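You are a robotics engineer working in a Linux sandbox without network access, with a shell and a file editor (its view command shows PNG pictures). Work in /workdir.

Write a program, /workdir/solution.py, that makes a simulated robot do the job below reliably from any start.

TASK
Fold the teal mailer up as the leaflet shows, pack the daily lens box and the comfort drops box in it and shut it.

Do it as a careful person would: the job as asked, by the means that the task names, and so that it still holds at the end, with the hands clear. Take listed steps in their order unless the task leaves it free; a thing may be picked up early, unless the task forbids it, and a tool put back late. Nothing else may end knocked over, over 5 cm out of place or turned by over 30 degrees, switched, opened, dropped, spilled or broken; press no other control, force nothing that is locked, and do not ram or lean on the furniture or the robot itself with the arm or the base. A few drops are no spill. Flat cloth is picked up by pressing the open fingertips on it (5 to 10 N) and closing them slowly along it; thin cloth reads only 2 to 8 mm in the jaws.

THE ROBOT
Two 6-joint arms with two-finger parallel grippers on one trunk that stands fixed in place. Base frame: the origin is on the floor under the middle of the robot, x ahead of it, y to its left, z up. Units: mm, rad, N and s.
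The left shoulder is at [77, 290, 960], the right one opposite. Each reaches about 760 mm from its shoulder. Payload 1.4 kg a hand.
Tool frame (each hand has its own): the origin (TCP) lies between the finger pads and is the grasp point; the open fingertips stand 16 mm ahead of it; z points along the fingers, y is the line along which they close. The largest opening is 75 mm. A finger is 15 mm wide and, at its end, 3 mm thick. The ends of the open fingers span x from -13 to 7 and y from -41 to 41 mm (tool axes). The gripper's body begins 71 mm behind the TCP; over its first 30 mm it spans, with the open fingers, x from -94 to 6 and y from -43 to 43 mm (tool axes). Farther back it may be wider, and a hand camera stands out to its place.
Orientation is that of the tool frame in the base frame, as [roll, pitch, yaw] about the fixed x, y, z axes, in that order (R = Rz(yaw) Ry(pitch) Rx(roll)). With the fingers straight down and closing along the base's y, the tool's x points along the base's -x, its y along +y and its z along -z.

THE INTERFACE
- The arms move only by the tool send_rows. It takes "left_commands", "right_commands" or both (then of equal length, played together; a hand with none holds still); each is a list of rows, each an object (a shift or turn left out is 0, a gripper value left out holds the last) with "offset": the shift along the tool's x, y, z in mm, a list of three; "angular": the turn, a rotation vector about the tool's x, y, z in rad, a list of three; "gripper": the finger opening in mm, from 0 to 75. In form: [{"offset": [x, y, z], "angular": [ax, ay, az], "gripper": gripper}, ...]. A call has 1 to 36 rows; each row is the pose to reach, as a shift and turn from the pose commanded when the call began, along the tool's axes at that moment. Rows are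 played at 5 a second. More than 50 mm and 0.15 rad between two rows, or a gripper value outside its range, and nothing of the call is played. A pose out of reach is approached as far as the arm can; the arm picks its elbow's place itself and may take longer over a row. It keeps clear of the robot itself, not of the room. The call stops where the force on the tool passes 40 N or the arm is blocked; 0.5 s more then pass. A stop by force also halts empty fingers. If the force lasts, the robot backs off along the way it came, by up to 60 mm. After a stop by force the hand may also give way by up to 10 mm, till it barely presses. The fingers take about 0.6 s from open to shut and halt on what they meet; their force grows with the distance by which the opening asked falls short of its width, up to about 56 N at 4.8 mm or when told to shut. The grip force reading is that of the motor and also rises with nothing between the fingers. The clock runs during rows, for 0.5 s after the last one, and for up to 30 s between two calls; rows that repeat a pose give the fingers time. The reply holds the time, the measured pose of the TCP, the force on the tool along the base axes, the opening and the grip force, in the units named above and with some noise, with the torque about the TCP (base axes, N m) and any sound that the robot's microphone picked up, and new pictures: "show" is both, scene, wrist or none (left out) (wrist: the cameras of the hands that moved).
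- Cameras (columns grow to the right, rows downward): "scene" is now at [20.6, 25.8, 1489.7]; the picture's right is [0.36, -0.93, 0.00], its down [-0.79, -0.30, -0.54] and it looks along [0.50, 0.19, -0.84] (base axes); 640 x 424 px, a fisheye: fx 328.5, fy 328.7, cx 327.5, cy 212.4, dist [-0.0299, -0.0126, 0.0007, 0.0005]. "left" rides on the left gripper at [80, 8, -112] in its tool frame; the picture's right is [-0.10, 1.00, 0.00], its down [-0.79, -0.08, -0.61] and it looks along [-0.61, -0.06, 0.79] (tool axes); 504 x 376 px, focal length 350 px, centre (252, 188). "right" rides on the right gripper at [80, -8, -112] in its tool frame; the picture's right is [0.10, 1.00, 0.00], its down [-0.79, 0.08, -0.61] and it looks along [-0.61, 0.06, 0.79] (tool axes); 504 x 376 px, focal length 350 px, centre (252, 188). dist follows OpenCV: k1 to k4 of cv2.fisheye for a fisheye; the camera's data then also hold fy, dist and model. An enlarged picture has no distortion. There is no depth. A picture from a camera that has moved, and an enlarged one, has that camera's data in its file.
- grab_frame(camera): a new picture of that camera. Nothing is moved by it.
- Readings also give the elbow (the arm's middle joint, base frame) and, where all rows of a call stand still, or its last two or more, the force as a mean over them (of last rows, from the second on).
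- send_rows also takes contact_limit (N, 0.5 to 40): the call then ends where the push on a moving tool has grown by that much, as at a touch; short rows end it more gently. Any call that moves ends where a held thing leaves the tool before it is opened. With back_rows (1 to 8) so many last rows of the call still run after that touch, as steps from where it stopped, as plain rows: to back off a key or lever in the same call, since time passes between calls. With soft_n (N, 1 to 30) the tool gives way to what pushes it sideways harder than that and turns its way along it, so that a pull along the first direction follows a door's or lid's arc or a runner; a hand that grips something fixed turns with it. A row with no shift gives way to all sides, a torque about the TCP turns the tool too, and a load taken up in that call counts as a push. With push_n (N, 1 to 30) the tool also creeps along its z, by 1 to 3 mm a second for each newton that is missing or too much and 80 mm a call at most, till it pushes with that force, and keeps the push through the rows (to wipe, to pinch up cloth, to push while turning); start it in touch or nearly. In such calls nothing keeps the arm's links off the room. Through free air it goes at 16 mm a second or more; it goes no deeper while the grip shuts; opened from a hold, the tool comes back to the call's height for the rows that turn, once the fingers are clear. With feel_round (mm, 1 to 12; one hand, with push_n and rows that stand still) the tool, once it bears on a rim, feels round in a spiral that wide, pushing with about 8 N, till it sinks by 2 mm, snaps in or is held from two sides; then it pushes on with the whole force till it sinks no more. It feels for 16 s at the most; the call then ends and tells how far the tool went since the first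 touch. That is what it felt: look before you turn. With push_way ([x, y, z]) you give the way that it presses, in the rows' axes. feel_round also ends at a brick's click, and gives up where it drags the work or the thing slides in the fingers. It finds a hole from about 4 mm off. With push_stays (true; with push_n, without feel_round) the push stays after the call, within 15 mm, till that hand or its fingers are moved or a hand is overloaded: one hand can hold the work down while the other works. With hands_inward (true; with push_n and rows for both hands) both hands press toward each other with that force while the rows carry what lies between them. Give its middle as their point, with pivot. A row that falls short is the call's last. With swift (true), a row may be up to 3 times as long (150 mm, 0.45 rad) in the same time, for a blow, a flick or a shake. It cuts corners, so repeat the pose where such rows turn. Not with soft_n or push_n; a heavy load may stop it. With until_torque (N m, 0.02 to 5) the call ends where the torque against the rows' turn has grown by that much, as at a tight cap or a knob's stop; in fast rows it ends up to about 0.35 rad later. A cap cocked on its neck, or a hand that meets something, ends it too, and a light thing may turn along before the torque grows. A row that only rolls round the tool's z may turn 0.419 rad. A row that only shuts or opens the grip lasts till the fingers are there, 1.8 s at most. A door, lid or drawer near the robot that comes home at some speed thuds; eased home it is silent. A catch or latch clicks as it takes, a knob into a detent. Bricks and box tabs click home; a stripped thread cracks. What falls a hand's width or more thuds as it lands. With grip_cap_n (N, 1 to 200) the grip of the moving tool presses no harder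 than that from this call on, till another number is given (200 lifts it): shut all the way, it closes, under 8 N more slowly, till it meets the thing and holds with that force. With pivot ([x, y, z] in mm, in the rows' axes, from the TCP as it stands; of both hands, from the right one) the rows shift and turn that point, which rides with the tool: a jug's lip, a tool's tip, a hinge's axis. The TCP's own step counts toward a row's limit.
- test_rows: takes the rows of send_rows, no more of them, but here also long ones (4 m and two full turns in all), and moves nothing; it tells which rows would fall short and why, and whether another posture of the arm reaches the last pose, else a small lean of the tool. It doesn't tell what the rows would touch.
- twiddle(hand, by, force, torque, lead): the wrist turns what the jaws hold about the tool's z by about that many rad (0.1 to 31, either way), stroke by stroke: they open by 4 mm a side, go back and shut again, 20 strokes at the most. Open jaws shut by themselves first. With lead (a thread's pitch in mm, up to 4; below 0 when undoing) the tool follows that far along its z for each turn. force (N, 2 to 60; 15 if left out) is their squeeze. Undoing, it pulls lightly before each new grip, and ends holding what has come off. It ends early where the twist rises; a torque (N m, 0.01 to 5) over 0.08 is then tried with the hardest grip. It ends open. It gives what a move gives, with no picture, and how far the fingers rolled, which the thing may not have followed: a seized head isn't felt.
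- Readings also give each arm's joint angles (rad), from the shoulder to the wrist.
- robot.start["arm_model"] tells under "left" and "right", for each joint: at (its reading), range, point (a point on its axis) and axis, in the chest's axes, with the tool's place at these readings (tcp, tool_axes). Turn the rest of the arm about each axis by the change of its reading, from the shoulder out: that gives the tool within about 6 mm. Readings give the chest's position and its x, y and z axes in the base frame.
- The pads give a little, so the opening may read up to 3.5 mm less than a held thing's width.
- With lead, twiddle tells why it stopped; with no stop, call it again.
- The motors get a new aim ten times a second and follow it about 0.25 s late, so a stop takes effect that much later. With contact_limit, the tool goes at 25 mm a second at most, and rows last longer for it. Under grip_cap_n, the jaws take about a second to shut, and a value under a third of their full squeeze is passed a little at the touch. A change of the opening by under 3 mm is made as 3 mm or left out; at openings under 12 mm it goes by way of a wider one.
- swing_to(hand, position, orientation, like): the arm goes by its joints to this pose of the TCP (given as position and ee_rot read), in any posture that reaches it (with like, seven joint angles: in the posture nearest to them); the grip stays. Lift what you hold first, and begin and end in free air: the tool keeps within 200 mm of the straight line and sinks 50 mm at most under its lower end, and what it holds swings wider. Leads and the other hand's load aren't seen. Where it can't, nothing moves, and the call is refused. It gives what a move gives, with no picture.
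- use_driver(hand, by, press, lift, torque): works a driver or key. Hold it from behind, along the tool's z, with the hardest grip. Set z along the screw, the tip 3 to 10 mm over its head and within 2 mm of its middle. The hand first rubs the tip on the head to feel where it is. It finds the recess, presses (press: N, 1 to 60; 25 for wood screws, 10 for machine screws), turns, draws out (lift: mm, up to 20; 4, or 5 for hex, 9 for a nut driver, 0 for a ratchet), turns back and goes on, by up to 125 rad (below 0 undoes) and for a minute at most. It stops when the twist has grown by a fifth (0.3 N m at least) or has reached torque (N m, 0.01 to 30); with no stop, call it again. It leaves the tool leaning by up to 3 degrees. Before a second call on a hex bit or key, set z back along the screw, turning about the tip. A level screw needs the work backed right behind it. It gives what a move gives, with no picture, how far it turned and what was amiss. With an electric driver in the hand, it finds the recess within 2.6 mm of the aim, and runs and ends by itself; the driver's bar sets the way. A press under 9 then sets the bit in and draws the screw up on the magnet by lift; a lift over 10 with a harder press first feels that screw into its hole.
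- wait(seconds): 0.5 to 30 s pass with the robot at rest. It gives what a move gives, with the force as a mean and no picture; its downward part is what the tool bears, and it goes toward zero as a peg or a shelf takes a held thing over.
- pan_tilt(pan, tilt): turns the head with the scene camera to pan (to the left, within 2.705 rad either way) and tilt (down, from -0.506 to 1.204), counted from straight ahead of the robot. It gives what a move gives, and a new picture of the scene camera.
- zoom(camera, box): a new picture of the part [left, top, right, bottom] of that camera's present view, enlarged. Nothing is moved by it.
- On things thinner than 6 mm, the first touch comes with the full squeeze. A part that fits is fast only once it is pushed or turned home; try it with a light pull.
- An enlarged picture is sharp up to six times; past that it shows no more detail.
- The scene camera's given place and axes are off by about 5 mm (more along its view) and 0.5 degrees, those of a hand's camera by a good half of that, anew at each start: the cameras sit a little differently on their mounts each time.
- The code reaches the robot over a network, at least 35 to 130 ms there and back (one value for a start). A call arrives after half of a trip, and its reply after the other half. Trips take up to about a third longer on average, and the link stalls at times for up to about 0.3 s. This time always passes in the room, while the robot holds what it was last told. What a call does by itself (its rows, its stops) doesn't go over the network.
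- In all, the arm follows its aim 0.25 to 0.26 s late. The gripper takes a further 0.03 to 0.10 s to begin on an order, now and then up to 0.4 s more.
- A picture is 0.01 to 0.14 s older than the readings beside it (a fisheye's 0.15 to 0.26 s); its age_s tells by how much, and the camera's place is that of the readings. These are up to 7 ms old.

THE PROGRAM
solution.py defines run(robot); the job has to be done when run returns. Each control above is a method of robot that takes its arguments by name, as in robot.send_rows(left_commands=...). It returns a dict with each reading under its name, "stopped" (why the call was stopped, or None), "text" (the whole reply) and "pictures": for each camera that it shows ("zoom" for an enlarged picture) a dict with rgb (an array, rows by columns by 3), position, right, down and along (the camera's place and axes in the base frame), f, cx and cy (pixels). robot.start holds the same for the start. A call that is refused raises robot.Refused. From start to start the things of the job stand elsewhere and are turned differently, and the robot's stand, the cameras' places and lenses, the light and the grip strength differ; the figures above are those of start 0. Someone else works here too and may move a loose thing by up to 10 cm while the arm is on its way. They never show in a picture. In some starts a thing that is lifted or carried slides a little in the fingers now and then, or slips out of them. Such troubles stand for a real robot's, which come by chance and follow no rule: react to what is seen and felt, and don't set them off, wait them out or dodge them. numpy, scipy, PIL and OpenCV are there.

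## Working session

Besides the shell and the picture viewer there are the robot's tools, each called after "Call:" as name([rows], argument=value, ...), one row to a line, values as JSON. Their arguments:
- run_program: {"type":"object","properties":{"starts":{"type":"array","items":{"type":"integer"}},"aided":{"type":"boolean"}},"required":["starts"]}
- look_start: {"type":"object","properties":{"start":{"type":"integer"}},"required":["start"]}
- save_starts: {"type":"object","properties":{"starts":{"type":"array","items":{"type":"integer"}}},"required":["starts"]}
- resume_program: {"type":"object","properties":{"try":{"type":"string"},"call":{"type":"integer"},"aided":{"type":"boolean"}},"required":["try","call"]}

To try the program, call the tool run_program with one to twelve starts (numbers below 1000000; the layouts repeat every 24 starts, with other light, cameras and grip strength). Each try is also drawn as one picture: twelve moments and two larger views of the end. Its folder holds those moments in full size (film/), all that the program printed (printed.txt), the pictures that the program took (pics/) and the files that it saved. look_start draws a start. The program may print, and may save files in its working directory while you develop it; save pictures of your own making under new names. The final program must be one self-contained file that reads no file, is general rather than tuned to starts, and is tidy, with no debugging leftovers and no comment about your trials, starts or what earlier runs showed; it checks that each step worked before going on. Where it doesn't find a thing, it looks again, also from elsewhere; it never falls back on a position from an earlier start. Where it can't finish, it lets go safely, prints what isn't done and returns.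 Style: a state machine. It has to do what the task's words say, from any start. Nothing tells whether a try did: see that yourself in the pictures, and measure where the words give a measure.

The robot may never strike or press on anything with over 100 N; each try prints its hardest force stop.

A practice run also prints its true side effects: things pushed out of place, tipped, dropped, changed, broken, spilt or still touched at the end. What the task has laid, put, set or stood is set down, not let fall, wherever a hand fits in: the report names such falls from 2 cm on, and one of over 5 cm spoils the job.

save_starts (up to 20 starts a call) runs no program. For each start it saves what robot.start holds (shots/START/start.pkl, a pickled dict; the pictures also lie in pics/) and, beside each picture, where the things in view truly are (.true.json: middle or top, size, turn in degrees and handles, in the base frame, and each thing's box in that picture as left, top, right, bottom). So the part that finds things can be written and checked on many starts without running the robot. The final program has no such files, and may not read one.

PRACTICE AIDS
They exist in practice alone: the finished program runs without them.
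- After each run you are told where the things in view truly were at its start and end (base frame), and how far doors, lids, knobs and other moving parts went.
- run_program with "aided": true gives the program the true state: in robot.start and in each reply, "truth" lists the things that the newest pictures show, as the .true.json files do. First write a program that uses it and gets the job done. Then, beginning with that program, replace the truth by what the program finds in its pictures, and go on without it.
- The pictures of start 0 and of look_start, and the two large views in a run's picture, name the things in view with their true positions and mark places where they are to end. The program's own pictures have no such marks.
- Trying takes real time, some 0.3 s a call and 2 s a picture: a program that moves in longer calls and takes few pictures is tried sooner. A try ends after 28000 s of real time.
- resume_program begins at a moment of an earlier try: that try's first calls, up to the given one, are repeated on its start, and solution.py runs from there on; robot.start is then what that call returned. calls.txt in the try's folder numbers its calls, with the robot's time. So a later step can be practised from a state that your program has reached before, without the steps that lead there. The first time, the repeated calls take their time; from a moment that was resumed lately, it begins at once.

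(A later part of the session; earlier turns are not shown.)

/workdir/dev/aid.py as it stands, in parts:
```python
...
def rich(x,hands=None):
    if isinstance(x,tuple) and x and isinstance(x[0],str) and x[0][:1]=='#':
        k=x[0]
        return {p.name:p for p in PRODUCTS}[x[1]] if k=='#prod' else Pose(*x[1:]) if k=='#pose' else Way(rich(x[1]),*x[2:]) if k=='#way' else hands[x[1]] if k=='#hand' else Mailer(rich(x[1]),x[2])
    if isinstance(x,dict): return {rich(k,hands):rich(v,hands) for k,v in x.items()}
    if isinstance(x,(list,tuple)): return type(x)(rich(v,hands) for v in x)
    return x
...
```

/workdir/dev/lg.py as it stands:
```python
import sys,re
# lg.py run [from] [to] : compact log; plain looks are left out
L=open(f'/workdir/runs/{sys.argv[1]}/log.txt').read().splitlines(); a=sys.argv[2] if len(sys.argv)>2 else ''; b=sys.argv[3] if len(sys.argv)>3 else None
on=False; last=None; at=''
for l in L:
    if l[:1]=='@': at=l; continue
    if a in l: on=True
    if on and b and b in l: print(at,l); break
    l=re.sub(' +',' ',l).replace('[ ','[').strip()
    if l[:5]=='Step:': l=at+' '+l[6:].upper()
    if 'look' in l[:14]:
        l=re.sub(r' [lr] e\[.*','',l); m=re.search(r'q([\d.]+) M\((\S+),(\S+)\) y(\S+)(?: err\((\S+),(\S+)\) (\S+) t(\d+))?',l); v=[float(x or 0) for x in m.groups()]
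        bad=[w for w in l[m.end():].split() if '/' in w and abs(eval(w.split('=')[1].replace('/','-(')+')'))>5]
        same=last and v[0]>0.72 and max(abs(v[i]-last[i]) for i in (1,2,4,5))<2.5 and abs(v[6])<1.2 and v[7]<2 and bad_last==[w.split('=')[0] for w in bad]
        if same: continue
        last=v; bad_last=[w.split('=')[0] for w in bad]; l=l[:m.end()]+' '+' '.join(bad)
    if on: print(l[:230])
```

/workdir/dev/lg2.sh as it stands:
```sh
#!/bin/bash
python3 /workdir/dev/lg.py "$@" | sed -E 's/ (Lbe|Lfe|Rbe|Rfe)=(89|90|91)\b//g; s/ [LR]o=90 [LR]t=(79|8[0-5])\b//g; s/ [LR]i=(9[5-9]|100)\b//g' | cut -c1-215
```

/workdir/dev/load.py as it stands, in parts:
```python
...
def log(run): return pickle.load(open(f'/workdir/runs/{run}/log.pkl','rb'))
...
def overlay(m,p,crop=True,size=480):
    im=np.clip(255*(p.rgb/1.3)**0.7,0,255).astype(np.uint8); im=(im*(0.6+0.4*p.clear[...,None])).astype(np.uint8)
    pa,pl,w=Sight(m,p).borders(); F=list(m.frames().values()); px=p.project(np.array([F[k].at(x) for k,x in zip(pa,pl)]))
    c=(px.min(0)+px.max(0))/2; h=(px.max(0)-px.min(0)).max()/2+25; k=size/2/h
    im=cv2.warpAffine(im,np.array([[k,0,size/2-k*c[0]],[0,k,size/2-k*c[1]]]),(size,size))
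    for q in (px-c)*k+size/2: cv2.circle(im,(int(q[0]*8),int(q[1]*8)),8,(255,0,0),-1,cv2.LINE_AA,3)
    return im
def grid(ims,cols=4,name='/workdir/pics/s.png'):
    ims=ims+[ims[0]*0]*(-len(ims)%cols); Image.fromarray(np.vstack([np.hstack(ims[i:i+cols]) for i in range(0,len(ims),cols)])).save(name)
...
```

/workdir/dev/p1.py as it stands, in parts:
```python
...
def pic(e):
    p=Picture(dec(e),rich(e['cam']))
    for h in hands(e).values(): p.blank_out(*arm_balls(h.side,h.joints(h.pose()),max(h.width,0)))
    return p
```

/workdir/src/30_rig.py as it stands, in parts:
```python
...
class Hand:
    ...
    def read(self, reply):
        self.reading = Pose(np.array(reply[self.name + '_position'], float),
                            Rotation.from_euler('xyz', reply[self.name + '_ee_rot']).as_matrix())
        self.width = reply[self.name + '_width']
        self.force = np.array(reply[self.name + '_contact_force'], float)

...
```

```bash
cd /workdir && for s in 1 9; do echo "=== $s"; dev/lg2.sh 066_start$s 'shut the lid'; done; echo "=== 0";  dev/lg2.sh 066_start0 'roll the left'
```

```text
=== 1
@1276 [174] t=1060.8 SHUT THE LID
FAULT miss
[177] 10,68: M(392,-47,741) y0 t0 Lw=83 Rw=82 back=91 front=89 lid=14 tuck=59 | l e[0 0 0] F[3 0 -1] w0.0 P[0 1 0] r e[1 -1 0] F[0 0 0] w40.0 P[0 1 -2]
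[178] 26,66: M(392,-47,741) y0 t0 Lw=86 Rw=86 back=91 front=89 lid=30 tuck=65 | l e[-1 0 -1] F[2 1 -1] w0.0 P[0 0 0] r e[-1 -1 -2] F[1 -1 0] w43.2 P[-1 1 -2]
[179] 34,68: M(392,-47,741) y0 t0 Lw=88 Rw=88 back=91 front=89 lid=38 tuck=66 | l e[0 0 1] F[1 0 -1] w0.0 P[0 0 0] r e[0 -2 -1] F[0 -1 0] w52.0 P[0 1 -2]
[180] 38,72: M(392,-47,741) y0 t0 Lw=88 Rw=88 back=91 front=89 lid=38 tuck=77 | l e[3 -1 2] F[-3 1 1] w0.0 P[0 1 0] r e[-1 0 0] F[-2 -2 1] w49.1 P[1 2 -3]
[181] 42,72: M(394,-46,741) y0 t0 Lw=88 Rt=81 Rw=88 back=91 front=89 lid=42 tuck=78 | l e[-1 0 0] F[2 -1 0] w0.0 P[0 0 0] r e[0 0 0] F[0 -1 2] w49.1 P[1 2 -3]
[182] 46,72: M(394,-47,741) y0 t0 Lw=88 Rt=81 Rw=88 back=91 front=89 lid=46 tuck=77 | l e[-1 0 0] F[3 0 -1] w0.0 P[0 0 0] r e[-1 -2 -1] F[2 -1 1] w49.1 P[1 1 -3]
[183] 58,72: M(395,-46,741) y0 t0 Lw=88 Rt=81 Rw=88 back=91 front=89 lid=58 tuck=76 | l e[0 0 1] F[-4 2 2] w0.0 P[0 0 0] r e[0 0 0] F[2 1 0] w49.1 P[2 2 -3]
[184] 67,72: M(394,-46,741) y0 t0 Lw=89 Rt=81 Rw=89 back=91 front=89 lid=69 tuck=74 | l e[0 0 1] F[0 0 -1] w0.0 P[0 1 0] r e[-1 -2 -1] F[-2 -1 1] w43.6 P[2 2 -4]
[185] look q0.34 M(382,-52) y0 err(-14,-6) 0.2 t0 tuck=104/55
[186] look1 q0.30 M(379,-51) y-1 err(-16,-5) -0.8 t0 tuck=104/55
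[187] in: M(395,-46,741) y0 t0 Lw=89 Rt=81 Rw=89 back=91 front=89 lid=74 tuck=55 | l e[1 -1 2] F[0 0 0] w0.0 r e[2 -3 -1] F[-3 -2 2] w53.8 P[-1 0 -3]
[188] rim 1.00: M(395,-46,741) y0 t0 Lw=89 Rt=81 Rw=89 back=91 front=89 lid=74 tuck=55 | l e[1 -1 2] F[0 0 0] w0.0 r e[2 -3 -1] F[-3 -2 2] w53.8 P[-1 0 -3]
from [('shut_lid', 1931)]
Trouble: the tuck went down outside the front wall
at l e[1 -1 2] F[1 1 0] w0.0 r e[-3 1 1] F[-4 -1 1] w53.8
[189] trouble: M(395,-45,741) y-1 t0 Lw=88 Rw=88 back=91 front=89 lid=48 tuck=59 | l e[1 -1 2] F[1 1 0] w0.0 r e[-3 1 1] F[-4 -1 1] w53.8
[190] look q0.75 M(393,-50) y-1 err(-2,-5) -0.0 t0 
[192] side q0.90 lid=44/44 tuck=54/56 [-2. -2. -1.]
@1412 [194] t=1147.8 SHUT THE LID
[196] look q0.70 M(393,-50) y-1 err(-2,-5) -0.1 t0 
[198] 46,68: M(395,-45,741) y-1 t0 Lw=88 Rt=81 Rw=88 back=91 front=89 lid=52 tuck=57 | l e[-1 1 0] F[2 0 1] w0.0 P[0 -1 0] r e[2 0 -1] F[-2 -1 1] w41.0 P[1 -1 2]
[199] 47,66: M(395,-45,741) y-1 t0 Lw=88 Rt=81 Rw=88 back=91 front=89 lid=53 tuck=57 | l e[-1 1 0] F[4 0 -3] w0.0 P[0 0 0] r e[1 0 -1] F[-1 0 -2] w43.9 P[0 0 0]
[200] 48,68: M(394,-44,741) y-1 t0 Lw=88 Rt=81 Rw=88 back=91 front=89 lid=55 tuck=58 | l e[-3 1 -2] F[6 0 -2] w0.0 P[0 0 0] r e[2 1 1] F[1 0 0] w50.1 P[1 1 -1]
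[201] 49,92: M(398,-42,741) y-2 t0 Lw=88 Rt=81 Rw=88 back=91 front=90 lid=66 tuck=59 | l e[1 0 0] F[5 -1 -2] w0.0 P[0 -1 0] r e[2 2 2] F[-2 0 2] w44.2 P[2 1 -2]
[202] look q0.37 M(392,-47) y-2 err(-6,-5) 0.0 t0 lid=49/66 tuck=92/59
[203] look1 q0.37 M(392,-47) y-2 err(-6,-5) -0.0 t0 lid=49/66 tuck=92/59
from [('shut_lid', 1928), ('swing_lid', 2192), ('swing_lid', 1913), ('look', 1153)]
Trouble: the mailer cannot be made out
at l e[1 0 0] F[5 -1 -2] w0.0 P[0 -1 0] r e[2 2 2] F[-2 0 2] w44.2 P[2 1 -2]
[204] trouble: M(398,-42,741) y-2 t0 Lw=88 Rt=81 Rw=88 back=91 front=90 lid=66 tuck=59 | l e[1 0 0] F[5 -1 -2] w0.0 P[0 -1 0] r e[2 2 2] F[-2 0 2] w44.2 P[2 1 -2]
[205] look q0.82 M(397,-46) y-1 err(-2,-5) -0.3 t0 tuck=92/56
[207] side q0.91 lid=45/45 tuck=54/56 [-2. -2. -2.]
[208] look q0.77 M(397,-46) y-1 err(-2,-5) -0.2 t0 
@1507 [209] t=1212.7 SHUT THE LID
[212] 46,68: M(400,-41,741) y-1 t0 Lw=88 Rt=81 Rw=88 back=91 front=90 lid=53 tuck=56 | l e[-1 -1 0] F[2 1 0] w0.0 P[0 1 0] r e[0 0 -1] F[-4 -2 1] w41.2 P[0 -1 0]
[213] 47,66: M(400,-41,741) y-1 t0 Lw=88 Rt=81 Rw=88 back=91 front=90 lid=54 tuck=56 | l e[-1 0 -1] F[2 0 -2] w0.0 P[0 1 1] r e[2 0 0] F[-2 -1 0] w44.2 P[0 0 0]
[214] 48,68: M(400,-41,741) y-1 t0 Lw=88 Rt=81 Rw=88 back=91 front=90 lid=56 tuck=56 | l e[0 0 -1] F[-1 0 -1] w0.0 P[0 0 1] r e[1 1 0] F[0 -1 -1] w51.4 P[0 0 0]
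[215] 49,92: M(402,-40,741) y-2 t0 Lw=88 Rt=81 Rw=88 back=91 front=90 lid=67 tuck=60 | l e[1 0 -1] F[1 1 -1] w0.0 P[0 1 1] r e[0 0 0] F[-5 0 1] w45.5 P[1 1 -1]
[216] look q0.38 M(395,-45) y-2 err(-7,-5) 0.3 t0 lid=50/67 tuck=92/60
[217] look1 q0.40 M(396,-45) y-2 err(-6,-5) 0.0 t0 lid=50/67 tuck=92/60
from [('shut_lid', 1928), ('swing_lid', 2192), ('swing_lid', 1913), ('look', 1153)]
Trouble: the mailer cannot be made out
at l e[1 0 -1] F[1 1 -1] w0.0 P[0 1 1] r e[0 0 0] F[-5 0 1] w45.5 P[1 1 -1]
[218] trouble: M(402,-40,741) y-2 t0 Lw=88 Rt=81 Rw=88 back=91 front=90 lid=67 tuck=60 | l e[1 0 -1] F[1 1 -1] w0.0 P[0 1 1] r e[0 0 0] F[-5 0 1] w45.5 P[1 1 -1]
[219] look q0.80 M(404,-45) y-3 err(-2,-5) 0.2 t0 lid=50/44 tuck=92/56
[220] look q0.70 M(404,-44) y-3 err(-2,-4) 0.4 t0 tuck=92/56
[221] look1 q0.71 M(404,-44) y-3 err(-2,-4) 0.4 t0 tuck=92/56
[222] side q0.88 lid=44/44 tuck=54/56 [-2. -3. -2.]
[223] look q0.78 M(404,-45) y-3 err(-2,-5) 0.3 t0 
Not done: shut the lid and what comes after it.
end t=1277.4
=== 9
@1306 [191] t=1124.2 SHUT THE LID
FAULT miss
[194] 10,68: M(372,54,741) y2 t0 Lw=80 Rw=80 back=91 front=89 lid=14 tuck=54 | l e[1 0 -1] F[0 1 -1] w40.0 P[0 -1 -1] r e[0 0 0] F[-1 -1 2] w0.0 P[-1 0 -1]
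[195] 26,66: M(359,52,741) y-3 t0 Lw=85 Rw=85 back=91 lid=25 tuck=68 | l e[-3 0 1] F[-1 -1 4] w43.2 P[-1 0 -3] r e[-2 0 -1] F[2 0 -1] w0.0 P[-1 0 -1]
[196] 34,68: M(360,52,741) y-3 t0 Lt=82 Lw=88 Rw=88 back=91 lid=39 tuck=67 | l e[-3 3 -2] F[0 0 3] w51.9 P[1 -1 -3] r e[1 1 2] F[-2 1 0] w0.0 P[-1 0 0]
[197] 38,72: M(365,51,741) y-2 t0 Lt=82 Lw=88 Rw=88 back=91 lid=45 tuck=67 | l e[0 0 0] F[-3 2 2] w51.9 P[2 -1 -3] r e[-3 -1 -1] F[-2 0 2] w0.0 P[-1 0 -1]
[198] 42,72: M(370,50,741) y-1 t0 Lt=82 Lw=88 Rw=88 back=91 front=89 lid=48 tuck=69 | l e[0 0 -1] F[1 0 2] w51.9 P[1 -1 -2] r e[-1 0 -1] F[-1 0 1] w0.0 P[-1 0 -1]
[199] 46,72: M(375,49,741) y0 t0 Lw=88 Rw=88 back=91 front=89 lid=48 tuck=72 | l e[1 0 0] F[1 0 0] w51.7 P[1 -1 -2] r e[-1 0 0] F[2 -1 -2] w0.0 P[-1 0 0]
[200] 58,72: M(377,49,741) y1 t0 Lt=82 Lw=88 Rw=88 back=91 front=89 lid=57 tuck=75 | l e[0 0 0] F[-2 2 0] w49.0 P[2 -2 -3] r e[0 0 0] F[5 0 -1] w0.0 P[-1 -1 0]
[201] 67,72: M(377,49,741) y1 t0 Lt=82 Lw=89 Rw=89 back=91 front=89 lid=69 tuck=70 | l e[0 0 0] F[-1 1 1] w43.2 P[2 -1 -2] r e[1 0 0] F[-2 0 1] w0.0 P[-1 0 -1]
[202] look q0.27 M(387,50) y8 err(8,3) 5.8 t0 tuck=104/54
[203] look1 q0.31 M(377,44) y1 err(-2,-3) -0.9 t0 tuck=104/54
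[204] in: M(379,47,741) y2 t0 Lt=82 Lw=89 Rw=89 back=91 front=89 lid=74 tuck=54 | l e[1 1 -2] F[-2 1 1] w54.5 P[-1 0 -3] r e[3 0 2] F[-2 0 0] w0.0
[205] rim 0.79: M(379,47,741) y2 t0 Lt=82 Lw=89 Rw=89 back=91 front=89 lid=74 tuck=54 | l e[1 1 -2] F[-2 1 1] w54.5 P[-1 0 -3] r e[3 0 2] F[-2 0 0] w0.0
from [('shut_lid', 1931)]
Trouble: the tuck went down outside the front wall
at l e[-6 -2 -1] F[-4 1 0] w54.5 r e[3 0 2] F[1 0 0] w0.0
[206] trouble: M(379,46,741) y2 t0 Lw=88 Rw=88 back=91 lid=48 tuck=59 | l e[-6 -2 -1] F[-4 1 0] w54.5 r e[3 0 2] F[1 0 0] w0.0
[207] look q0.79 M(395,43) y2 err(16,-3) -0.4 t0 
[209] side q0.91 lid=46/47 tuck=53/54 [-2. 1. -1.]
@1442 [211] t=1216.2 SHUT THE LID
[214] 48,68: M(377,46,741) y2 t0 Lt=82 Lw=88 Rw=88 back=91 front=89 lid=55 tuck=57 | l e[0 0 -1] F[3 -2 2] w40.6 P[0 0 -1] r e[0 0 1] F[0 -1 -1] w0.0 P[1 0 0]
[215] 49,66: M(377,46,741) y1 t0 Lt=82 Lw=88 Rw=88 back=91 front=89 lid=55 tuck=56 | l e[1 0 0] F[3 0 0] w43.6 P[0 -1 -1] r e[-2 0 1] F[-2 0 0] w0.0 P[0 0 0]
[216] 50,68: M(379,45,741) y2 t0 Lt=82 Lw=88 Rw=88 back=91 front=90 lid=57 tuck=56 | l e[0 0 0] F[2 -1 1] w49.7 P[1 -1 -2] r e[2 1 2] F[-5 -1 2] w0.0 P[0 0 0]
[217] 51,92: M(379,45,741) y2 t0 Lt=82 Lw=89 Rw=89 back=91 front=90 lid=68 tuck=60 | l e[0 0 0] F[0 -1 1] w43.9 P[2 -1 -2] r e[0 0 1] F[3 1 -1] w0.0 P[0 0 0]
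[218] look q0.34 M(387,41) y2 err(8,-4) -0.1 t0 lid=51/68 tuck=92/60
[219] look1 q0.38 M(387,41) y2 err(8,-4) -0.1 t0 lid=51/68 tuck=92/60
from [('shut_lid', 1928), ('swing_lid', 2192), ('swing_lid', 1913), ('look', 1153)]
Trouble: the mailer cannot be made out
at l e[0 0 0] F[0 -1 1] w43.9 P[2 -1 -2] r e[0 0 1] F[3 1 -1] w0.0 P[0 0 0]
[220] trouble: M(379,45,741) y2 t0 Lt=82 Lw=89 Rw=89 back=91 front=90 lid=68 tuck=60 | l e[0 0 0] F[0 -1 1] w43.9 P[2 -1 -2] r e[0 0 1] F[3 1 -1] w0.0 P[0 0 0]
[221] look q0.84 M(393,42) y1 err(16,-3) -0.9 t0 lid=51/45 tuck=92/54
[222] look q0.71 M(393,42) y1 err(16,-3) -1.0 t0 tuck=92/54
[223] look1 q0.69 M(393,42) y1 err(16,-3) -1.0 t0 tuck=92/54
[224] side q0.89 lid=44/45 tuck=53/54 [-1. 0. -2.]
[225] look q0.81 M(394,42) y1 err(17,-3) -1.0 t0 
@1531 [226] t=1284.0 SHUT THE LID
[229] 45,68: M(377,45,741) y2 t0 Lt=82 Lw=88 Rw=88 back=91 front=90 lid=50 tuck=57 | l e[0 0 0] F[-1 0 3] w41.0 P[0 0 -1] r e[0 0 1] F[-3 0 1] w0.0 P[0 0 0]
[230] 46,66: M(377,45,741) y2 t0 Lt=82 Lw=88 Rw=88 back=91 front=90 lid=51 tuck=55 | l e[0 0 1] F[4 -1 0] w43.9 P[0 0 0] r e[0 0 0] F[-4 0 2] w0.0 P[0 0 0]
[231] 47,68: M(377,44,741) y2 t0 Lt=82 Lw=88 Rw=88 back=91 front=90 lid=53 tuck=57 | l e[0 1 0] F[-2 1 -1] w51.1 P[1 -1 -1] r e[0 0 -1] F[-1 0 -1] w0.0 P[0 0 0]
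[232] 48,92: M(379,42,741) y3 t0 Lt=82 Lw=88 Rw=88 back=91 front=90 lid=64 tuck=58 | l e[2 -1 2] F[-3 0 2] w45.4 P[3 -2 -4] r e[2 1 0] F[-3 0 -1] w0.0 P[0 0 1]
[233] look q0.42 M(391,39) y2 err(12,-3) -0.5 t0 lid=49/64 tuck=92/58
[234] look1 q0.40 M(392,39) y2 err(13,-3) -0.5 t0 lid=49/64 tuck=92/58
from [('shut_lid', 1928), ('swing_lid', 2192), ('swing_lid', 1913), ('look', 1153)]
Trouble: the mailer cannot be made out
at l e[2 -1 2] F[-3 0 2] w45.4 P[3 -2 -4] r e[2 1 0] F[-3 0 -1] w0.0 P[0 0 1]
[235] trouble: M(379,42,741) y3 t0 Lt=82 Lw=88 Rw=88 back=91 front=90 lid=64 tuck=58 | l e[2 -1 2] F[-3 0 2] w45.4 P[3 -2 -4] r e[2 1 0] F[-3 0 -1] w0.0 P[0 0 1]
[236] look q0.80 M(395,39) y2 err(16,-3) -0.5 t0 tuck=92/54
[238] side q0.91 lid=44/45 tuck=53/54 [-1. 1. -2.]
[239] look q0.81 M(395,39) y2 err(16,-3) -0.5 t0 
Not done: shut the lid and what comes after it.
end t=1352.6
=== 0
@627 [80] t=580.4 ROLL THE LEFT SIDE WALL IN
. pinched r e[1 -1 0] F[0 1 0] w2.1
[82] under: M(388,-50,808) y3 t18 Lbe=86 Rbe=85 Rfe=85 back=66 front=55 | l e[-4 -1 0] F[2 2 -2] w0.0 r e[-2 -4 0] F[3 2 -3] w2.1
[83] look q0.83 M(396,-46) y3 err(6,1) -0.5 t0 Lo=0/13 Lt=0/7 Li=0/7
[84] 90: M(390,-47,742) y3 t0 Lbe=87 Li=5 Lo=85 Lt=5 Rbe=85 Rfe=85 back=66 front=87 | l e[0 0 -1] F[-3 3 0] w0.0 P[0 -1 -1] r e[-3 -3 -2] F[-1 0 27] w2.1 P[0 0 -20]
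[85] 180: M(390,-47,741) y3 t0 Lbe=99 Li=27 Lo=90 Lt=69 Rbe=85 Rfe=85 back=66 front=87 | l e[-2 4 -2] F[-4 5 7] w47.1 P[0 0 -3] r e[-3 -3 -2] F[-2 -1 26] w2.1 P[0 0 -20]
[86] look q0.92 M(395,-47) y3 err(5,0) -0.3 t0 Lbe=87/100 Lo=73/90 Lt=62/69
. pinched l e[-2 4 -1] F[-2 2 7] w47.1 P[0 0 -3] r e[-2 0 -1] F[0 -1 0] w2.1
[87] held: M(388,-50,742) y1 t0 Li=23 Lo=90 Lt=74 Rfe=84 Rw=3 back=89 | l e[-1 1 -2] F[0 2 5] w47.1 P[0 0 -3] r e[-3 -2 -1] F[-6 0 23] w2.1 P[0 0 -16]
[88] look q0.93 M(393,-50) y1 err(5,0) 0.0 t0 Lo=69/90 Lt=62/74
[89] 215: M(388,-50,742) y1 t0 Li=26 Lo=90 Lt=99 Rfe=84 Rw=3 back=89 | l e[0 0 -1] F[-1 0 1] w43.5 P[1 1 -3] r e[-2 -1 -2] F[-7 -3 23] w2.1 P[0 0 -16]
[90] 250: M(389,-50,742) y1 t0 Li=54 Lo=90 Lt=99 Rfe=84 Rw=3 back=89 | l e[-2 -4 0] F[-2 -2 2] w29.7 r e[-2 -1 -2] F[-6 -2 23] w2.1 P[0 0 -16]
STOP stopped in row 1 (right hand): the force on the tool passed its limit
from [('roll_side_wall', 1678), ('seat_tabs', 2187), ('seat_tabs', 1645), ('set_grip', 522)]
Trouble: a move was stopped: stopped in row 1 (right hand): the force on the tool passed its limit at 40 N (the readings are from after the stop); the commanded pose is now the measured one
at l e[0 0 0] F[-1 -1 2] w8.4 r e[0 0 0] F[-5 -3 8] w2.1
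[91] trouble: M(391,-50,741) y1 t0 Li=109 Lo=90 Lt=71 Rbe=88 Rfe=84 Rw=3 back=87 | l e[0 0 0] F[-1 -1 2] w8.4 r e[0 0 0] F[-5 -3 8] w2.1
[92] look q0.94 M(395,-50) y1 err(4,-0) -0.5 t0 Lo=49/90 Lt=42/79 Li=68/100
[93] look q0.74 M(396,-50) y1 err(5,0) -0.5 t0 
@748 [96] t=667.8 ROLL THE LEFT SIDE WALL IN
[97] look q0.91 M(396,-50) y0 err(5,0) -0.5 t0 Lt=61/79 Li=69/100
. pinched r e[-2 0 -1] F[1 1 0] w2.1
[99] round: M(393,-48,742) y0 t0 Rbe=85 Rfe=84 back=87 front=86 | l e[0 2 -1] F[-2 3 1] w75.0 r e[0 -2 -2] F[-1 5 24] w2.1 P[0 0 -20]
SOUND ['heard: click, click']
[100] 90: M(393,-48,742) y0 t0 Rbe=85 Rfe=84 back=88 front=87 | l e[0 -1 0] F[-3 2 1] w75.0 P[0 -2 0] r e[0 -2 -2] F[0 4 24] w2.1 P[0 0 -20]
[101] 195: M(393,-49,745) y0 t3 Rbe=85 Rfe=84 back=88 front=90 | l e[1 -6 0] F[-3 2 1] w42.9 r e[0 -2 -2] F[-1 4 24] w2.1 P[0 0 -20]
. pinched l e[1 0 -1] F[0 2 -1] w42.9 r e[1 2 0] F[-1 -1 0] w2.1
[103] held: M(402,-46,743) y-3 t1 Rbe=86 Rfe=84 Rw=3 back=91 | l e[1 0 -1] F[-1 1 0] w42.9 r e[3 3 -2] F[-5 -1 23] w2.1 P[0 0 -16]
[104] look q0.97 M(409,-47) y-4 err(7,-1) -0.7 t1 Lt=65/80 Li=38/99
[105] 215: M(402,-46,743) y-3 t1 Rbe=86 Rfe=84 Rw=3 back=91 | l e[0 -1 -1] F[-1 2 0] w42.9 P[1 -1 -2] r e[3 3 -2] F[-4 -1 22] w2.1 P[0 0 -16]
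[106] 250: M(403,-46,743) y-3 t1 Rbe=86 Rfe=84 Rw=3 back=91 | l e[-2 1 -1] F[0 0 3] w30.0 r e[3 3 -2] F[-4 -1 22] w2.1 P[0 0 -16]
[107] shut: M(403,-45,742) y-3 t1 Rbe=86 Rfe=84 Rw=3 back=91 | l e[1 1 -1] F[1 -1 2] w8.7 r e[3 3 -2] F[-4 0 24] w2.1 P[0 0 -16]
[108] pressed: M(401,-44,741) y-2 t0 Li=90 Lo=90 Lt=90 Rbe=87 Rfe=84 Rw=3 back=91 | l e[-4 1 -1] F[-11 6 32] w9.6 P[0 0 -8] r e[3 5 -1] F[-1 1 21] w2.1 P[0 0 -16]
[109] look q0.91 M(408,-47) y-4 err(5,-0) -0.2 t0 
@860 [112] t=752.2 BRING THE MAILER WITHIN REACH
[113] look q0.95 M(408,-47) y-4 err(5,-0) -0.2 t0 Lt=48/89 Li=70/90
. pinched r e[0 0 0] F[-2 0 1] w2.1
[114] look q0.90 M(391,-51) y-1 err(6,-0) 0.1 t0 
@885 [117] t=774.8 ROLL THE LEFT SIDE WALL IN
[118] look q0.95 M(390,-52) y-1 err(5,-1) -0.0 t0 Lt=53/89 Li=69/90
. pinched r e[1 0 0] F[-1 0 0] w2.1
[119] look q0.94 M(390,-54) y-1 err(6,-0) -0.4 t3 Lt=47/89 Li=71/90
[120] round: M(384,-54,744) y-1 t2 Li=90 Lo=90 Lt=89 Rbe=85 Rfe=84 back=91 front=90 | l e[-1 1 0] F[-1 2 2] w75.0 r e[-3 -5 -1] F[-2 2 23] w2.1 P[0 0 -20]
[121] 90: M(385,-56,745) y-2 t3 Li=90 Lo=90 Lt=89 Lw=9 Rbe=85 Rfe=84 back=91 front=90 | l e[0 2 -1] F[-1 5 0] w75.0 P[0 -2 0] r e[-3 -5 -1] F[-1 1 24] w2.1 P[0 0 -20]
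[122] 195: M(387,-58,744) y-4 t3 Li=90 Lo=90 Lt=89 Lw=5 Rbe=85 Rfe=84 back=90 front=90 | l e[1 -4 0] F[-2 3 0] w42.9 r e[-2 -5 -1] F[0 2 24] w2.1 P[0 0 -20]
[123] look q0.98 M(392,-55) y-2 err(4,0) -0.7 t0 Lo=72/90 Lt=63/89 Li=40/90
. pinched l e[0 1 -1] F[-1 2 0] w42.9 r e[1 0 1] F[-2 -2 0] w2.1
[124] held: M(390,-56,742) y-2 t0 Li=90 Lo=90 Lt=89 Lw=5 Rfe=84 Rw=3 back=91 | l e[0 1 -1] F[-1 1 0] w42.9 r e[2 3 -1] F[-4 -3 22] w2.1 P[0 0 -16]
[125] look q0.95 M(396,-56) y-3 err(6,-0) -0.5 t0 Lo=71/90 Lt=79/89 Li=38/90
[126] 215: M(390,-56,742) y-2 t0 Li=90 Lo=90 Lt=89 Lw=5 Rfe=84 Rw=3 back=91 | l e[-1 0 -3] F[2 0 -2] w42.9 P[1 0 -2] r e[2 3 -1] F[-4 -2 22] w2.1 P[0 0 -16]
[127] 250: M(390,-56,742) y-2 t0 Li=90 Lo=90 Lt=89 Lw=5 Rfe=84 Rw=3 back=91 | l e[-3 3 0] F[0 1 1] w30.0 r e[2 3 -1] F[-5 -2 23] w2.1 P[0 0 -16]
[128] shut: M(390,-56,741) y-2 t0 Li=91 Lo=90 Lt=89 Lw=5 Rfe=84 Rw=3 back=91 | l e[0 0 1] F[-1 1 5] w8.7 r e[2 3 -1] F[-3 -1 22] w2.1 P[0 0 -16]
[129] pressed: M(389,-56,741) y-1 t0 Li=91 Lo=90 Lt=90 Lw=5 Rfe=84 Rw=3 back=91 | l e[-5 0 -2] F[-9 5 32] w9.3 P[0 0 -8] r e[2 3 -1] F[-3 -1 21] w2.1 P[0 0 -16]
[130] look q0.88 M(398,-53) y-4 err(6,-0) 0.0 t0 
Not done: roll the left side wall in and what comes after it.
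end t=861.0
```

```bash
cd /workdir && cat dev/p1.py; cat dev/load.py; grep -n "STOP" runs/066_start0/log.txt; sed -n 700,752p runs/066_start0/calls.txt | cut -c1-260
```

```text
exec(open('/workdir/dev/load.py').read())
def dec(e): return dict(e['pic'],rgb=cv2.imdecode(np.frombuffer(e['pic']['rgb'],np.uint8),1)[...,::-1].copy())
def hands(e):
    H={1:Hand('left',1),-1:Hand('right',-1)}
    for k,h in H.items(): vars(h).update(rich(e['state']['hands'][k]))
    return H
def pic(e):
    p=Picture(dec(e),rich(e['cam']))
    for h in hands(e).values(): p.blank_out(*arm_balls(h.side,h.joints(h.pose()),max(h.width,0)))
    return p
import glob,pickle,time,sys,os
os.environ['OMP_NUM_THREADS']='1'
exec(''.join(open(f).read() for f in sorted(glob.glob('/workdir/src/[0-8]*.py')))+open('/workdir/dev/aid.py').read())
from PIL import Image
def log(run): return pickle.load(open(f'/workdir/runs/{run}/log.pkl','rb'))
def given(d): return Pose(np.array(d['position'],float),Rotation.from_matrix(np.column_stack([d['right'],d['down'],d['along']])).as_matrix())
def overlay(m,p,crop=True,size=480):
    im=np.clip(255*(p.rgb/1.3)**0.7,0,255).astype(np.uint8); im=(im*(0.6+0.4*p.clear[...,None])).astype(np.uint8)
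    pa,pl,w=Sight(m,p).borders(); F=list(m.frames().values()); px=p.project(np.array([F[k].at(x) for k,x in zip(pa,pl)]))
    c=(px.min(0)+px.max(0))/2; h=(px.max(0)-px.min(0)).max()/2+25; k=size/2/h
    im=cv2.warpAffine(im,np.array([[k,0,size/2-k*c[0]],[0,k,size/2-k*c[1]]]),(size,size))
    for q in (px-c)*k+size/2: cv2.circle(im,(int(q[0]*8),int(q[1]*8)),8,(255,0,0),-1,cv2.LINE_AA,3)
    return im
def grid(ims,cols=4,name='/workdir/pics/s.png'):
    ims=ims+[ims[0]*0]*(-len(ims)%cols); Image.fromarray(np.vstack([np.hstack(ims[i:i+cols]) for i in range(0,len(ims),cols)])).save(name)
print=_print
91:  STOP stopped in row 1 (right hand): the force on the tool passed its limit 
700 634.9 s test_rows
701 636.3 s send_rows
702 636.4 s test_rows
703 638.2 s send_rows
704 638.3 s test_rows
705 639.3 s send_rows
706 639.4 s zoom
707 639.5 s zoom
708 640.0 s test_rows
709 641.0 s send_rows
710 641.1 s test_rows
711 642.1 s send_rows
712 642.2 s test_rows
713 643.0 s send_rows
714 643.1 s test_rows
715 643.9 s send_rows
716 644.0 s test_rows
717 644.8 s send_rows
718 644.9 s zoom
719 645.0 s test_rows
720 646.6 s send_rows
721 646.7 s zoom
722 646.9 s test_rows
723 648.0 s send_rows
724 648.2 s test_rows
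725 649.1 s send_rows
726 649.3 s zoom
727 649.5 s test_rows
728 650.2 s send_rows
729 650.3 s test_rows
730 651.7 s send_rows
731 651.8 s test_rows
732 654.0 s send_rows
733 654.1 s test_rows
734 654.9 s send_rows
735 655.0 s test_rows
736 656.4 s send_rows
737 656.6 s test_rows
738 658.8 s send_rows
739 658.9 s zoom
740 659.4 s test_rows
741 663.0 s send_rows
742 663.9 s swing_to
743 664.0 s test_rows
744 667.0 s send_rows
745 667.8 s swing_to
746 667.9 s zoom
747 668.4 s zoom
748 668.6 s zoom
749 668.9 s test_rows
750 673.1 s send_rows
751 673.3 s zoom
752 673.8 s test_rows
```

```bash
cd /workdir && grep -H "\] shut:" runs/06[3-6]_start*/log.txt | sed -E 's/ (Lbe|Lfe|Rbe|Rfe)=[0-9]+//g; s/runs\///; s/\/log.txt//; s/ +/ /g; s/\[ /[/g' | cut -c1-200
```

```text
064_start10: [90] shut: M(389,-51,742) y-2 t0 Li=111 Lo=90 Lw=3 back=91 front=86 | l e[2 -1 1] F[-1 1 4] w8.3 r e[2 -1 0] F[-4 -2 22] w2.2 P[0 0 -16]
064_start10: [109] shut: M(388,-48,741) y0 t0 Li=99 Lo=90 Lt=81 Ri=111 Ro=90 Rt=69 back=90 front=86 | l e[0 3 -2] F[-2 1 27] w2.2 P[0 0 -20] r e[2 0 1] F[-3 -1 9] w8.3
064_start2: [97] shut: M(374,18,741) y-3 t0 Li=84 Lo=90 Lt=82 Rw=2 back=91 | l e[1 -6 2] F[-8 7 11] w19.8 r e[-2 -4 -4] F[-4 -2 24] w2.2 P[0 0 -16]
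064_start2: [98] shut: M(375,18,741) y-3 t0 Li=111 Lo=90 Lt=69 Rw=2 back=91 | l e[1 -1 2] F[-1 0 4] w8.3 r e[-2 -4 -4] F[-4 0 24] w2.2 P[0 0 -16]
064_start2: [111] shut: M(379,23,742) y-2 t0 Li=97 Lo=90 Lt=82 Ri=105 Ro=90 Rt=75 back=89 front=87 | l e[-3 5 -2] F[-1 0 24] w2.2 P[0 0 -20] r e[1 1 1] F[-1 0 6] w8.6
064_start4: [98] shut: M(391,-6,741) y-2 t0 Li=106 Lo=90 Lt=74 Lw=4 back=88 | l e[2 0 1] F[0 -1 4] w8.4 r e[-1 -1 1] F[-3 -1 23] w2.1 P[0 0 -16]
064_start4: [116] shut: M(388,2,742) y1 t0 Li=98 Lo=90 Lt=81 Ri=110 Ro=90 Rt=70 back=87 front=87 | l e[0 2 -2] F[-1 1 28] w2.1 P[0 0 -20] r e[3 1 2] F[1 1 3] w8.4
064_start5: [100] shut: M(387,55,741) y0 t0 Li=118 Lo=90 Lt=61 Lw=5 Rw=9 back=91 | l e[1 0 -2] F[-2 2 5] w8.3 r e[-2 -2 -3] F[-4 -2 28] w2.1 P[0 0 -16]
064_start6: [79] shut: M(397,40,742) y0 t0 Li=104 Lo=90 Lt=76 Rw=2 back=89 | l e[2 0 1] F[-1 0 2] w8.5 r e[1 0 -2] F[-4 -2 24] w2.0 P[0 0 -16]
064_start6: [92] shut: M(403,46,742) y-2 t0 Li=98 Lo=90 Lt=81 Ri=108 Ro=90 Rt=72 back=87 front=87 | l e[-4 3 -2] F[-1 0 24] w2.2 P[0 0 -20] r e[3 2 2] F[-1 -1 7] w8.5
064_start7: [100] shut: M(397,-30,741) y-4 t0 Li=109 Lo=90 Lt=71 Lw=4 back=87 | l e[1 -1 1] F[-3 2 6] w8.2 r e[-1 -1 0] F[-5 -1 23] w2.0 P[0 0 -16]
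064_start7: [119] shut: M(401,-23,742) y1 t0 Li=99 Lo=90 Lt=81 Ri=111 Ro=90 Rt=70 back=86 front=86 | l e[1 1 -1] F[0 0 24] w2.3 P[0 0 -20] r e[2 1 1] F[-2 0 6] w8.2
064_start8: [99] shut: M(393,-36,741) y-4 t0 Li=106 Lo=90 Lt=74 Lw=4 back=88 | l e[2 -2 2] F[-2 0 4] w8.4 r e[-1 -3 -2] F[-4 -2 23] w2.1 P[0 0 -16]
064_start8: [117] shut: M(381,-20,741) y0 t0 Li=98 Lo=90 Lt=81 Ri=110 Ro=90 Rt=70 back=86 front=87 | l e[-1 3 -2] F[-1 0 23] w2.1 P[0 0 -20] r e[3 1 2] F[-2 -1 6] w8.4
064_start9: [97] shut: M(376,44,742) y-1 t0 Li=104 Lo=90 Lt=76 Rw=2 back=89 | l e[2 -1 1] F[-2 2 1] w8.6 r e[-2 -2 -3] F[-3 -2 23] w2.1 P[0 0 -16]
064_start9: [115] shut: M(372,55,741) y2 t0 Li=99 Lo=90 Lt=81 Ri=111 Ro=90 Rt=69 back=86 front=87 | l e[-1 5 -3] F[-1 2 28] w2.2 P[0 0 -20] r e[2 2 2] F[-4 -2 6] w8.5
065_start0: [91] shut: M(394,-48,742) y1 t0 Li=106 Lo=90 Lt=74 Rw=2 back=88 | l e[1 -1 1] F[-3 2 4] w8.4 r e[1 0 1] F[-4 -1 22] w2.1 P[0 0 -16]
065_start0: [110] shut: M(389,-45,742) y0 t0 Li=97 Lo=90 Lt=82 Ri=110 Ro=90 Rt=70 back=87 front=86 | l e[2 4 -3] F[-1 1 28] w2.1 P[0 0 -20] r e[2 0 2] F[-2 0 5] w8.4
065_start1: [87] shut: M(391,-48,741) y-1 t0 Li=109 Lo=90 Lt=71 Rw=2 back=87 | l e[2 0 1] F[-1 2 3] w8.5 r e[0 -2 0] F[-3 -2 22] w2.1 P[0 0 -16]
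065_start1: [105] shut: M(391,-41,742) y0 t0 Li=98 Lo=90 Lt=81 Ri=110 Ro=90 Rt=70 back=87 front=87 | l e[-3 3 -3] F[0 1 25] w2.2 P[0 0 -20] r e[2 1 1] F[-1 -1 6] w8.5
065_start11: [97] shut: M(381,42,741) y0 t0 Li=109 Lo=90 Lt=72 Lw=4 back=88 | l e[1 -2 1] F[1 -1 3] w8.4 r e[1 0 -2] F[-4 -2 23] w2.0 P[0 0 -16]
065_start11: [126] shut: M(384,43,742) y0 t0 Li=98 Lo=90 Lt=81 Ri=110 Ro=90 Rt=70 back=87 front=87 | l e[-4 3 -3] F[0 -1 24] w2.0 P[0 0 -20] r e[2 1 1] F[-1 0 3] w8.4
065_start3: [113] shut: M(420,-56,741) y0 t0 Li=112 Lo=90 Lt=68 Lw=9 back=91 | l e[1 3 0] F[-1 0 6] w8.4 r e[-1 3 -1] F[-1 -1 18] w2.1 P[0 0 -16]
065_start3: [131] shut: M(408,-50,742) y0 t0 Li=95 Lo=90 Lt=85 Ri=111 Ro=90 Rt=69 back=91 front=86 | l e[0 2 -1] F[-1 0 25] w2.1 P[0 0 -20] r e[2 2 2] F[-1 0 6] w8.4
065_start5: [86] shut: M(384,44,742) y-5 t0 Li=112 Lo=90 Lt=68 Lw=10 back=91 | l e[2 -1 1] F[-3 3 5] w8.5 r e[0 -1 -1] F[-4 -2 24] w2.1 P[0 0 -16]
065_start5: [104] shut: M(382,52,742) y1 t0 Li=98 Lo=90 Lt=81 Ri=104 Ro=90 Rt=76 back=89 front=87 | l e[-1 4 -3] F[0 1 25] w2.3 P[0 0 -20] r e[4 0 2] F[-1 0 5] w8.5
065_start6: [79] shut: M(391,37,741) y3 t0 Li=111 Lo=90 Lt=69 Rw=2 back=91 | l e[2 -1 1] F[0 2 2] w8.5 r e[1 1 -2] F[-5 -3 24] w2.0 P[0 0 -16]
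065_start6: [92] shut: M(400,41,742) y3 t0 Li=98 Lo=90 Lt=81 Ri=110 Ro=90 Rt=70 back=90 front=87 | l e[0 3 -3] F[1 0 25] w2.2 P[0 0 -20] r e[3 2 2] F[-2 1 7] w8.5
066_start0: [107] shut: M(403,-45,742) y-3 t1 Li=100 Lo=90 Lt=81 Rw=3 back=91 | l e[1 1 -1] F[1 -1 2] w8.7 r e[3 3 -2] F[-4 0 24] w2.1 P[0 0 -16]
066_start0: [128] shut: M(390,-56,741) y-2 t0 Li=91 Lo=90 Lt=89 Lw=5 Rw=3 back=91 | l e[0 0 1] F[-1 1 5] w8.7 r e[2 3 -1] F[-3 -1 22] w2.1 P[0 0 -16]
066_start1: [87] shut: M(397,-49,742) y-1 t0 Li=110 Lo=90 Lt=71 Rw=2 back=87 | l e[4 2 1] F[-1 0 5] w8.5 r e[0 -2 -1] F[-4 -1 24] w2.1 P[0 0 -16]
066_start1: [106] shut: M(390,-40,741) y1 t0 Li=99 Lo=90 Lt=80 Ri=111 Ro=90 Rt=69 back=86 front=87 | l e[-3 2 -1] F[0 1 24] w2.2 P[0 0 -20] r e[2 1 2] F[-2 0 8] w8.5
066_start10: [90] shut: M(390,-57,741) y-1 t0 Li=106 Lo=90 Rw=3 back=88 front=86 | l e[2 0 0] F[-1 0 3] w8.6 r e[1 0 -1] F[-4 -2 21] w2.2 P[0 0 -16]
066_start10: [104] shut: M(392,-54,741) y1 t0 Li=99 Lo=90 Lt=81 Ri=110 Ro=90 Rt=70 Rw=3 back=87 front=86 | l e[-2 3 -2] F[0 1 25] w2.2 P[0 0 -20] r e[2 1 2] F[-2 0 7] w8.3
066_start3: [98] shut: M(405,-55,742) y-2 t0 Li=107 Lo=90 Lt=73 Lw=4 back=88 | l e[2 2 2] F[-2 2 4] w8.4 r e[4 2 3] F[-4 -2 22] w2.1 P[0 0 -16]
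066_start3: [117] shut: M(407,-48,742) y0 t0 Li=98 Lo=90 Lt=81 Ri=110 Ro=90 Rt=70 back=87 front=87 | l e[-2 0 -2] F[-1 2 25] w2.1 P[0 0 -20] r e[2 1 2] F[0 1 6] w8.4
066_start9: [97] shut: M(370,48,742) y1 t0 Li=111 Lo=90 Lt=69 Lw=-3 Rw=3 back=91 | l e[2 -1 0] F[-2 2 4] w8.5 r e[1 1 0] F[-3 -2 22] w2.1 P[0 0 -16]
066_start9: [110] shut: M(373,52,742) y3 t0 Li=98 Lo=90 Lt=82 Ri=107 Ro=90 Rt=73 back=88 front=87 | l e[-2 4 -3] F[0 0 24] w2.2 P[0 0 -20] r e[2 3 2] F[-1 1 6] w8.6
```

```bash
cd /workdir && cat > /tmp/a.py <<'E'
exec(open('/workdir/dev/p1.py').read())
ims=[]
for run in ('066_start3','066_start10','066_start1','066_start9'):
    L=log(run); es=[e for e in L if e['tag']=='lid']
    for e in es[:2] if run[-2:]=='10' else es[:1]:
        ims.append(overlay(rich(e['seen']),pic(e),size=520))
grid(ims,3)
E
python3 /tmp/a.py
```

```text
(no output)
```

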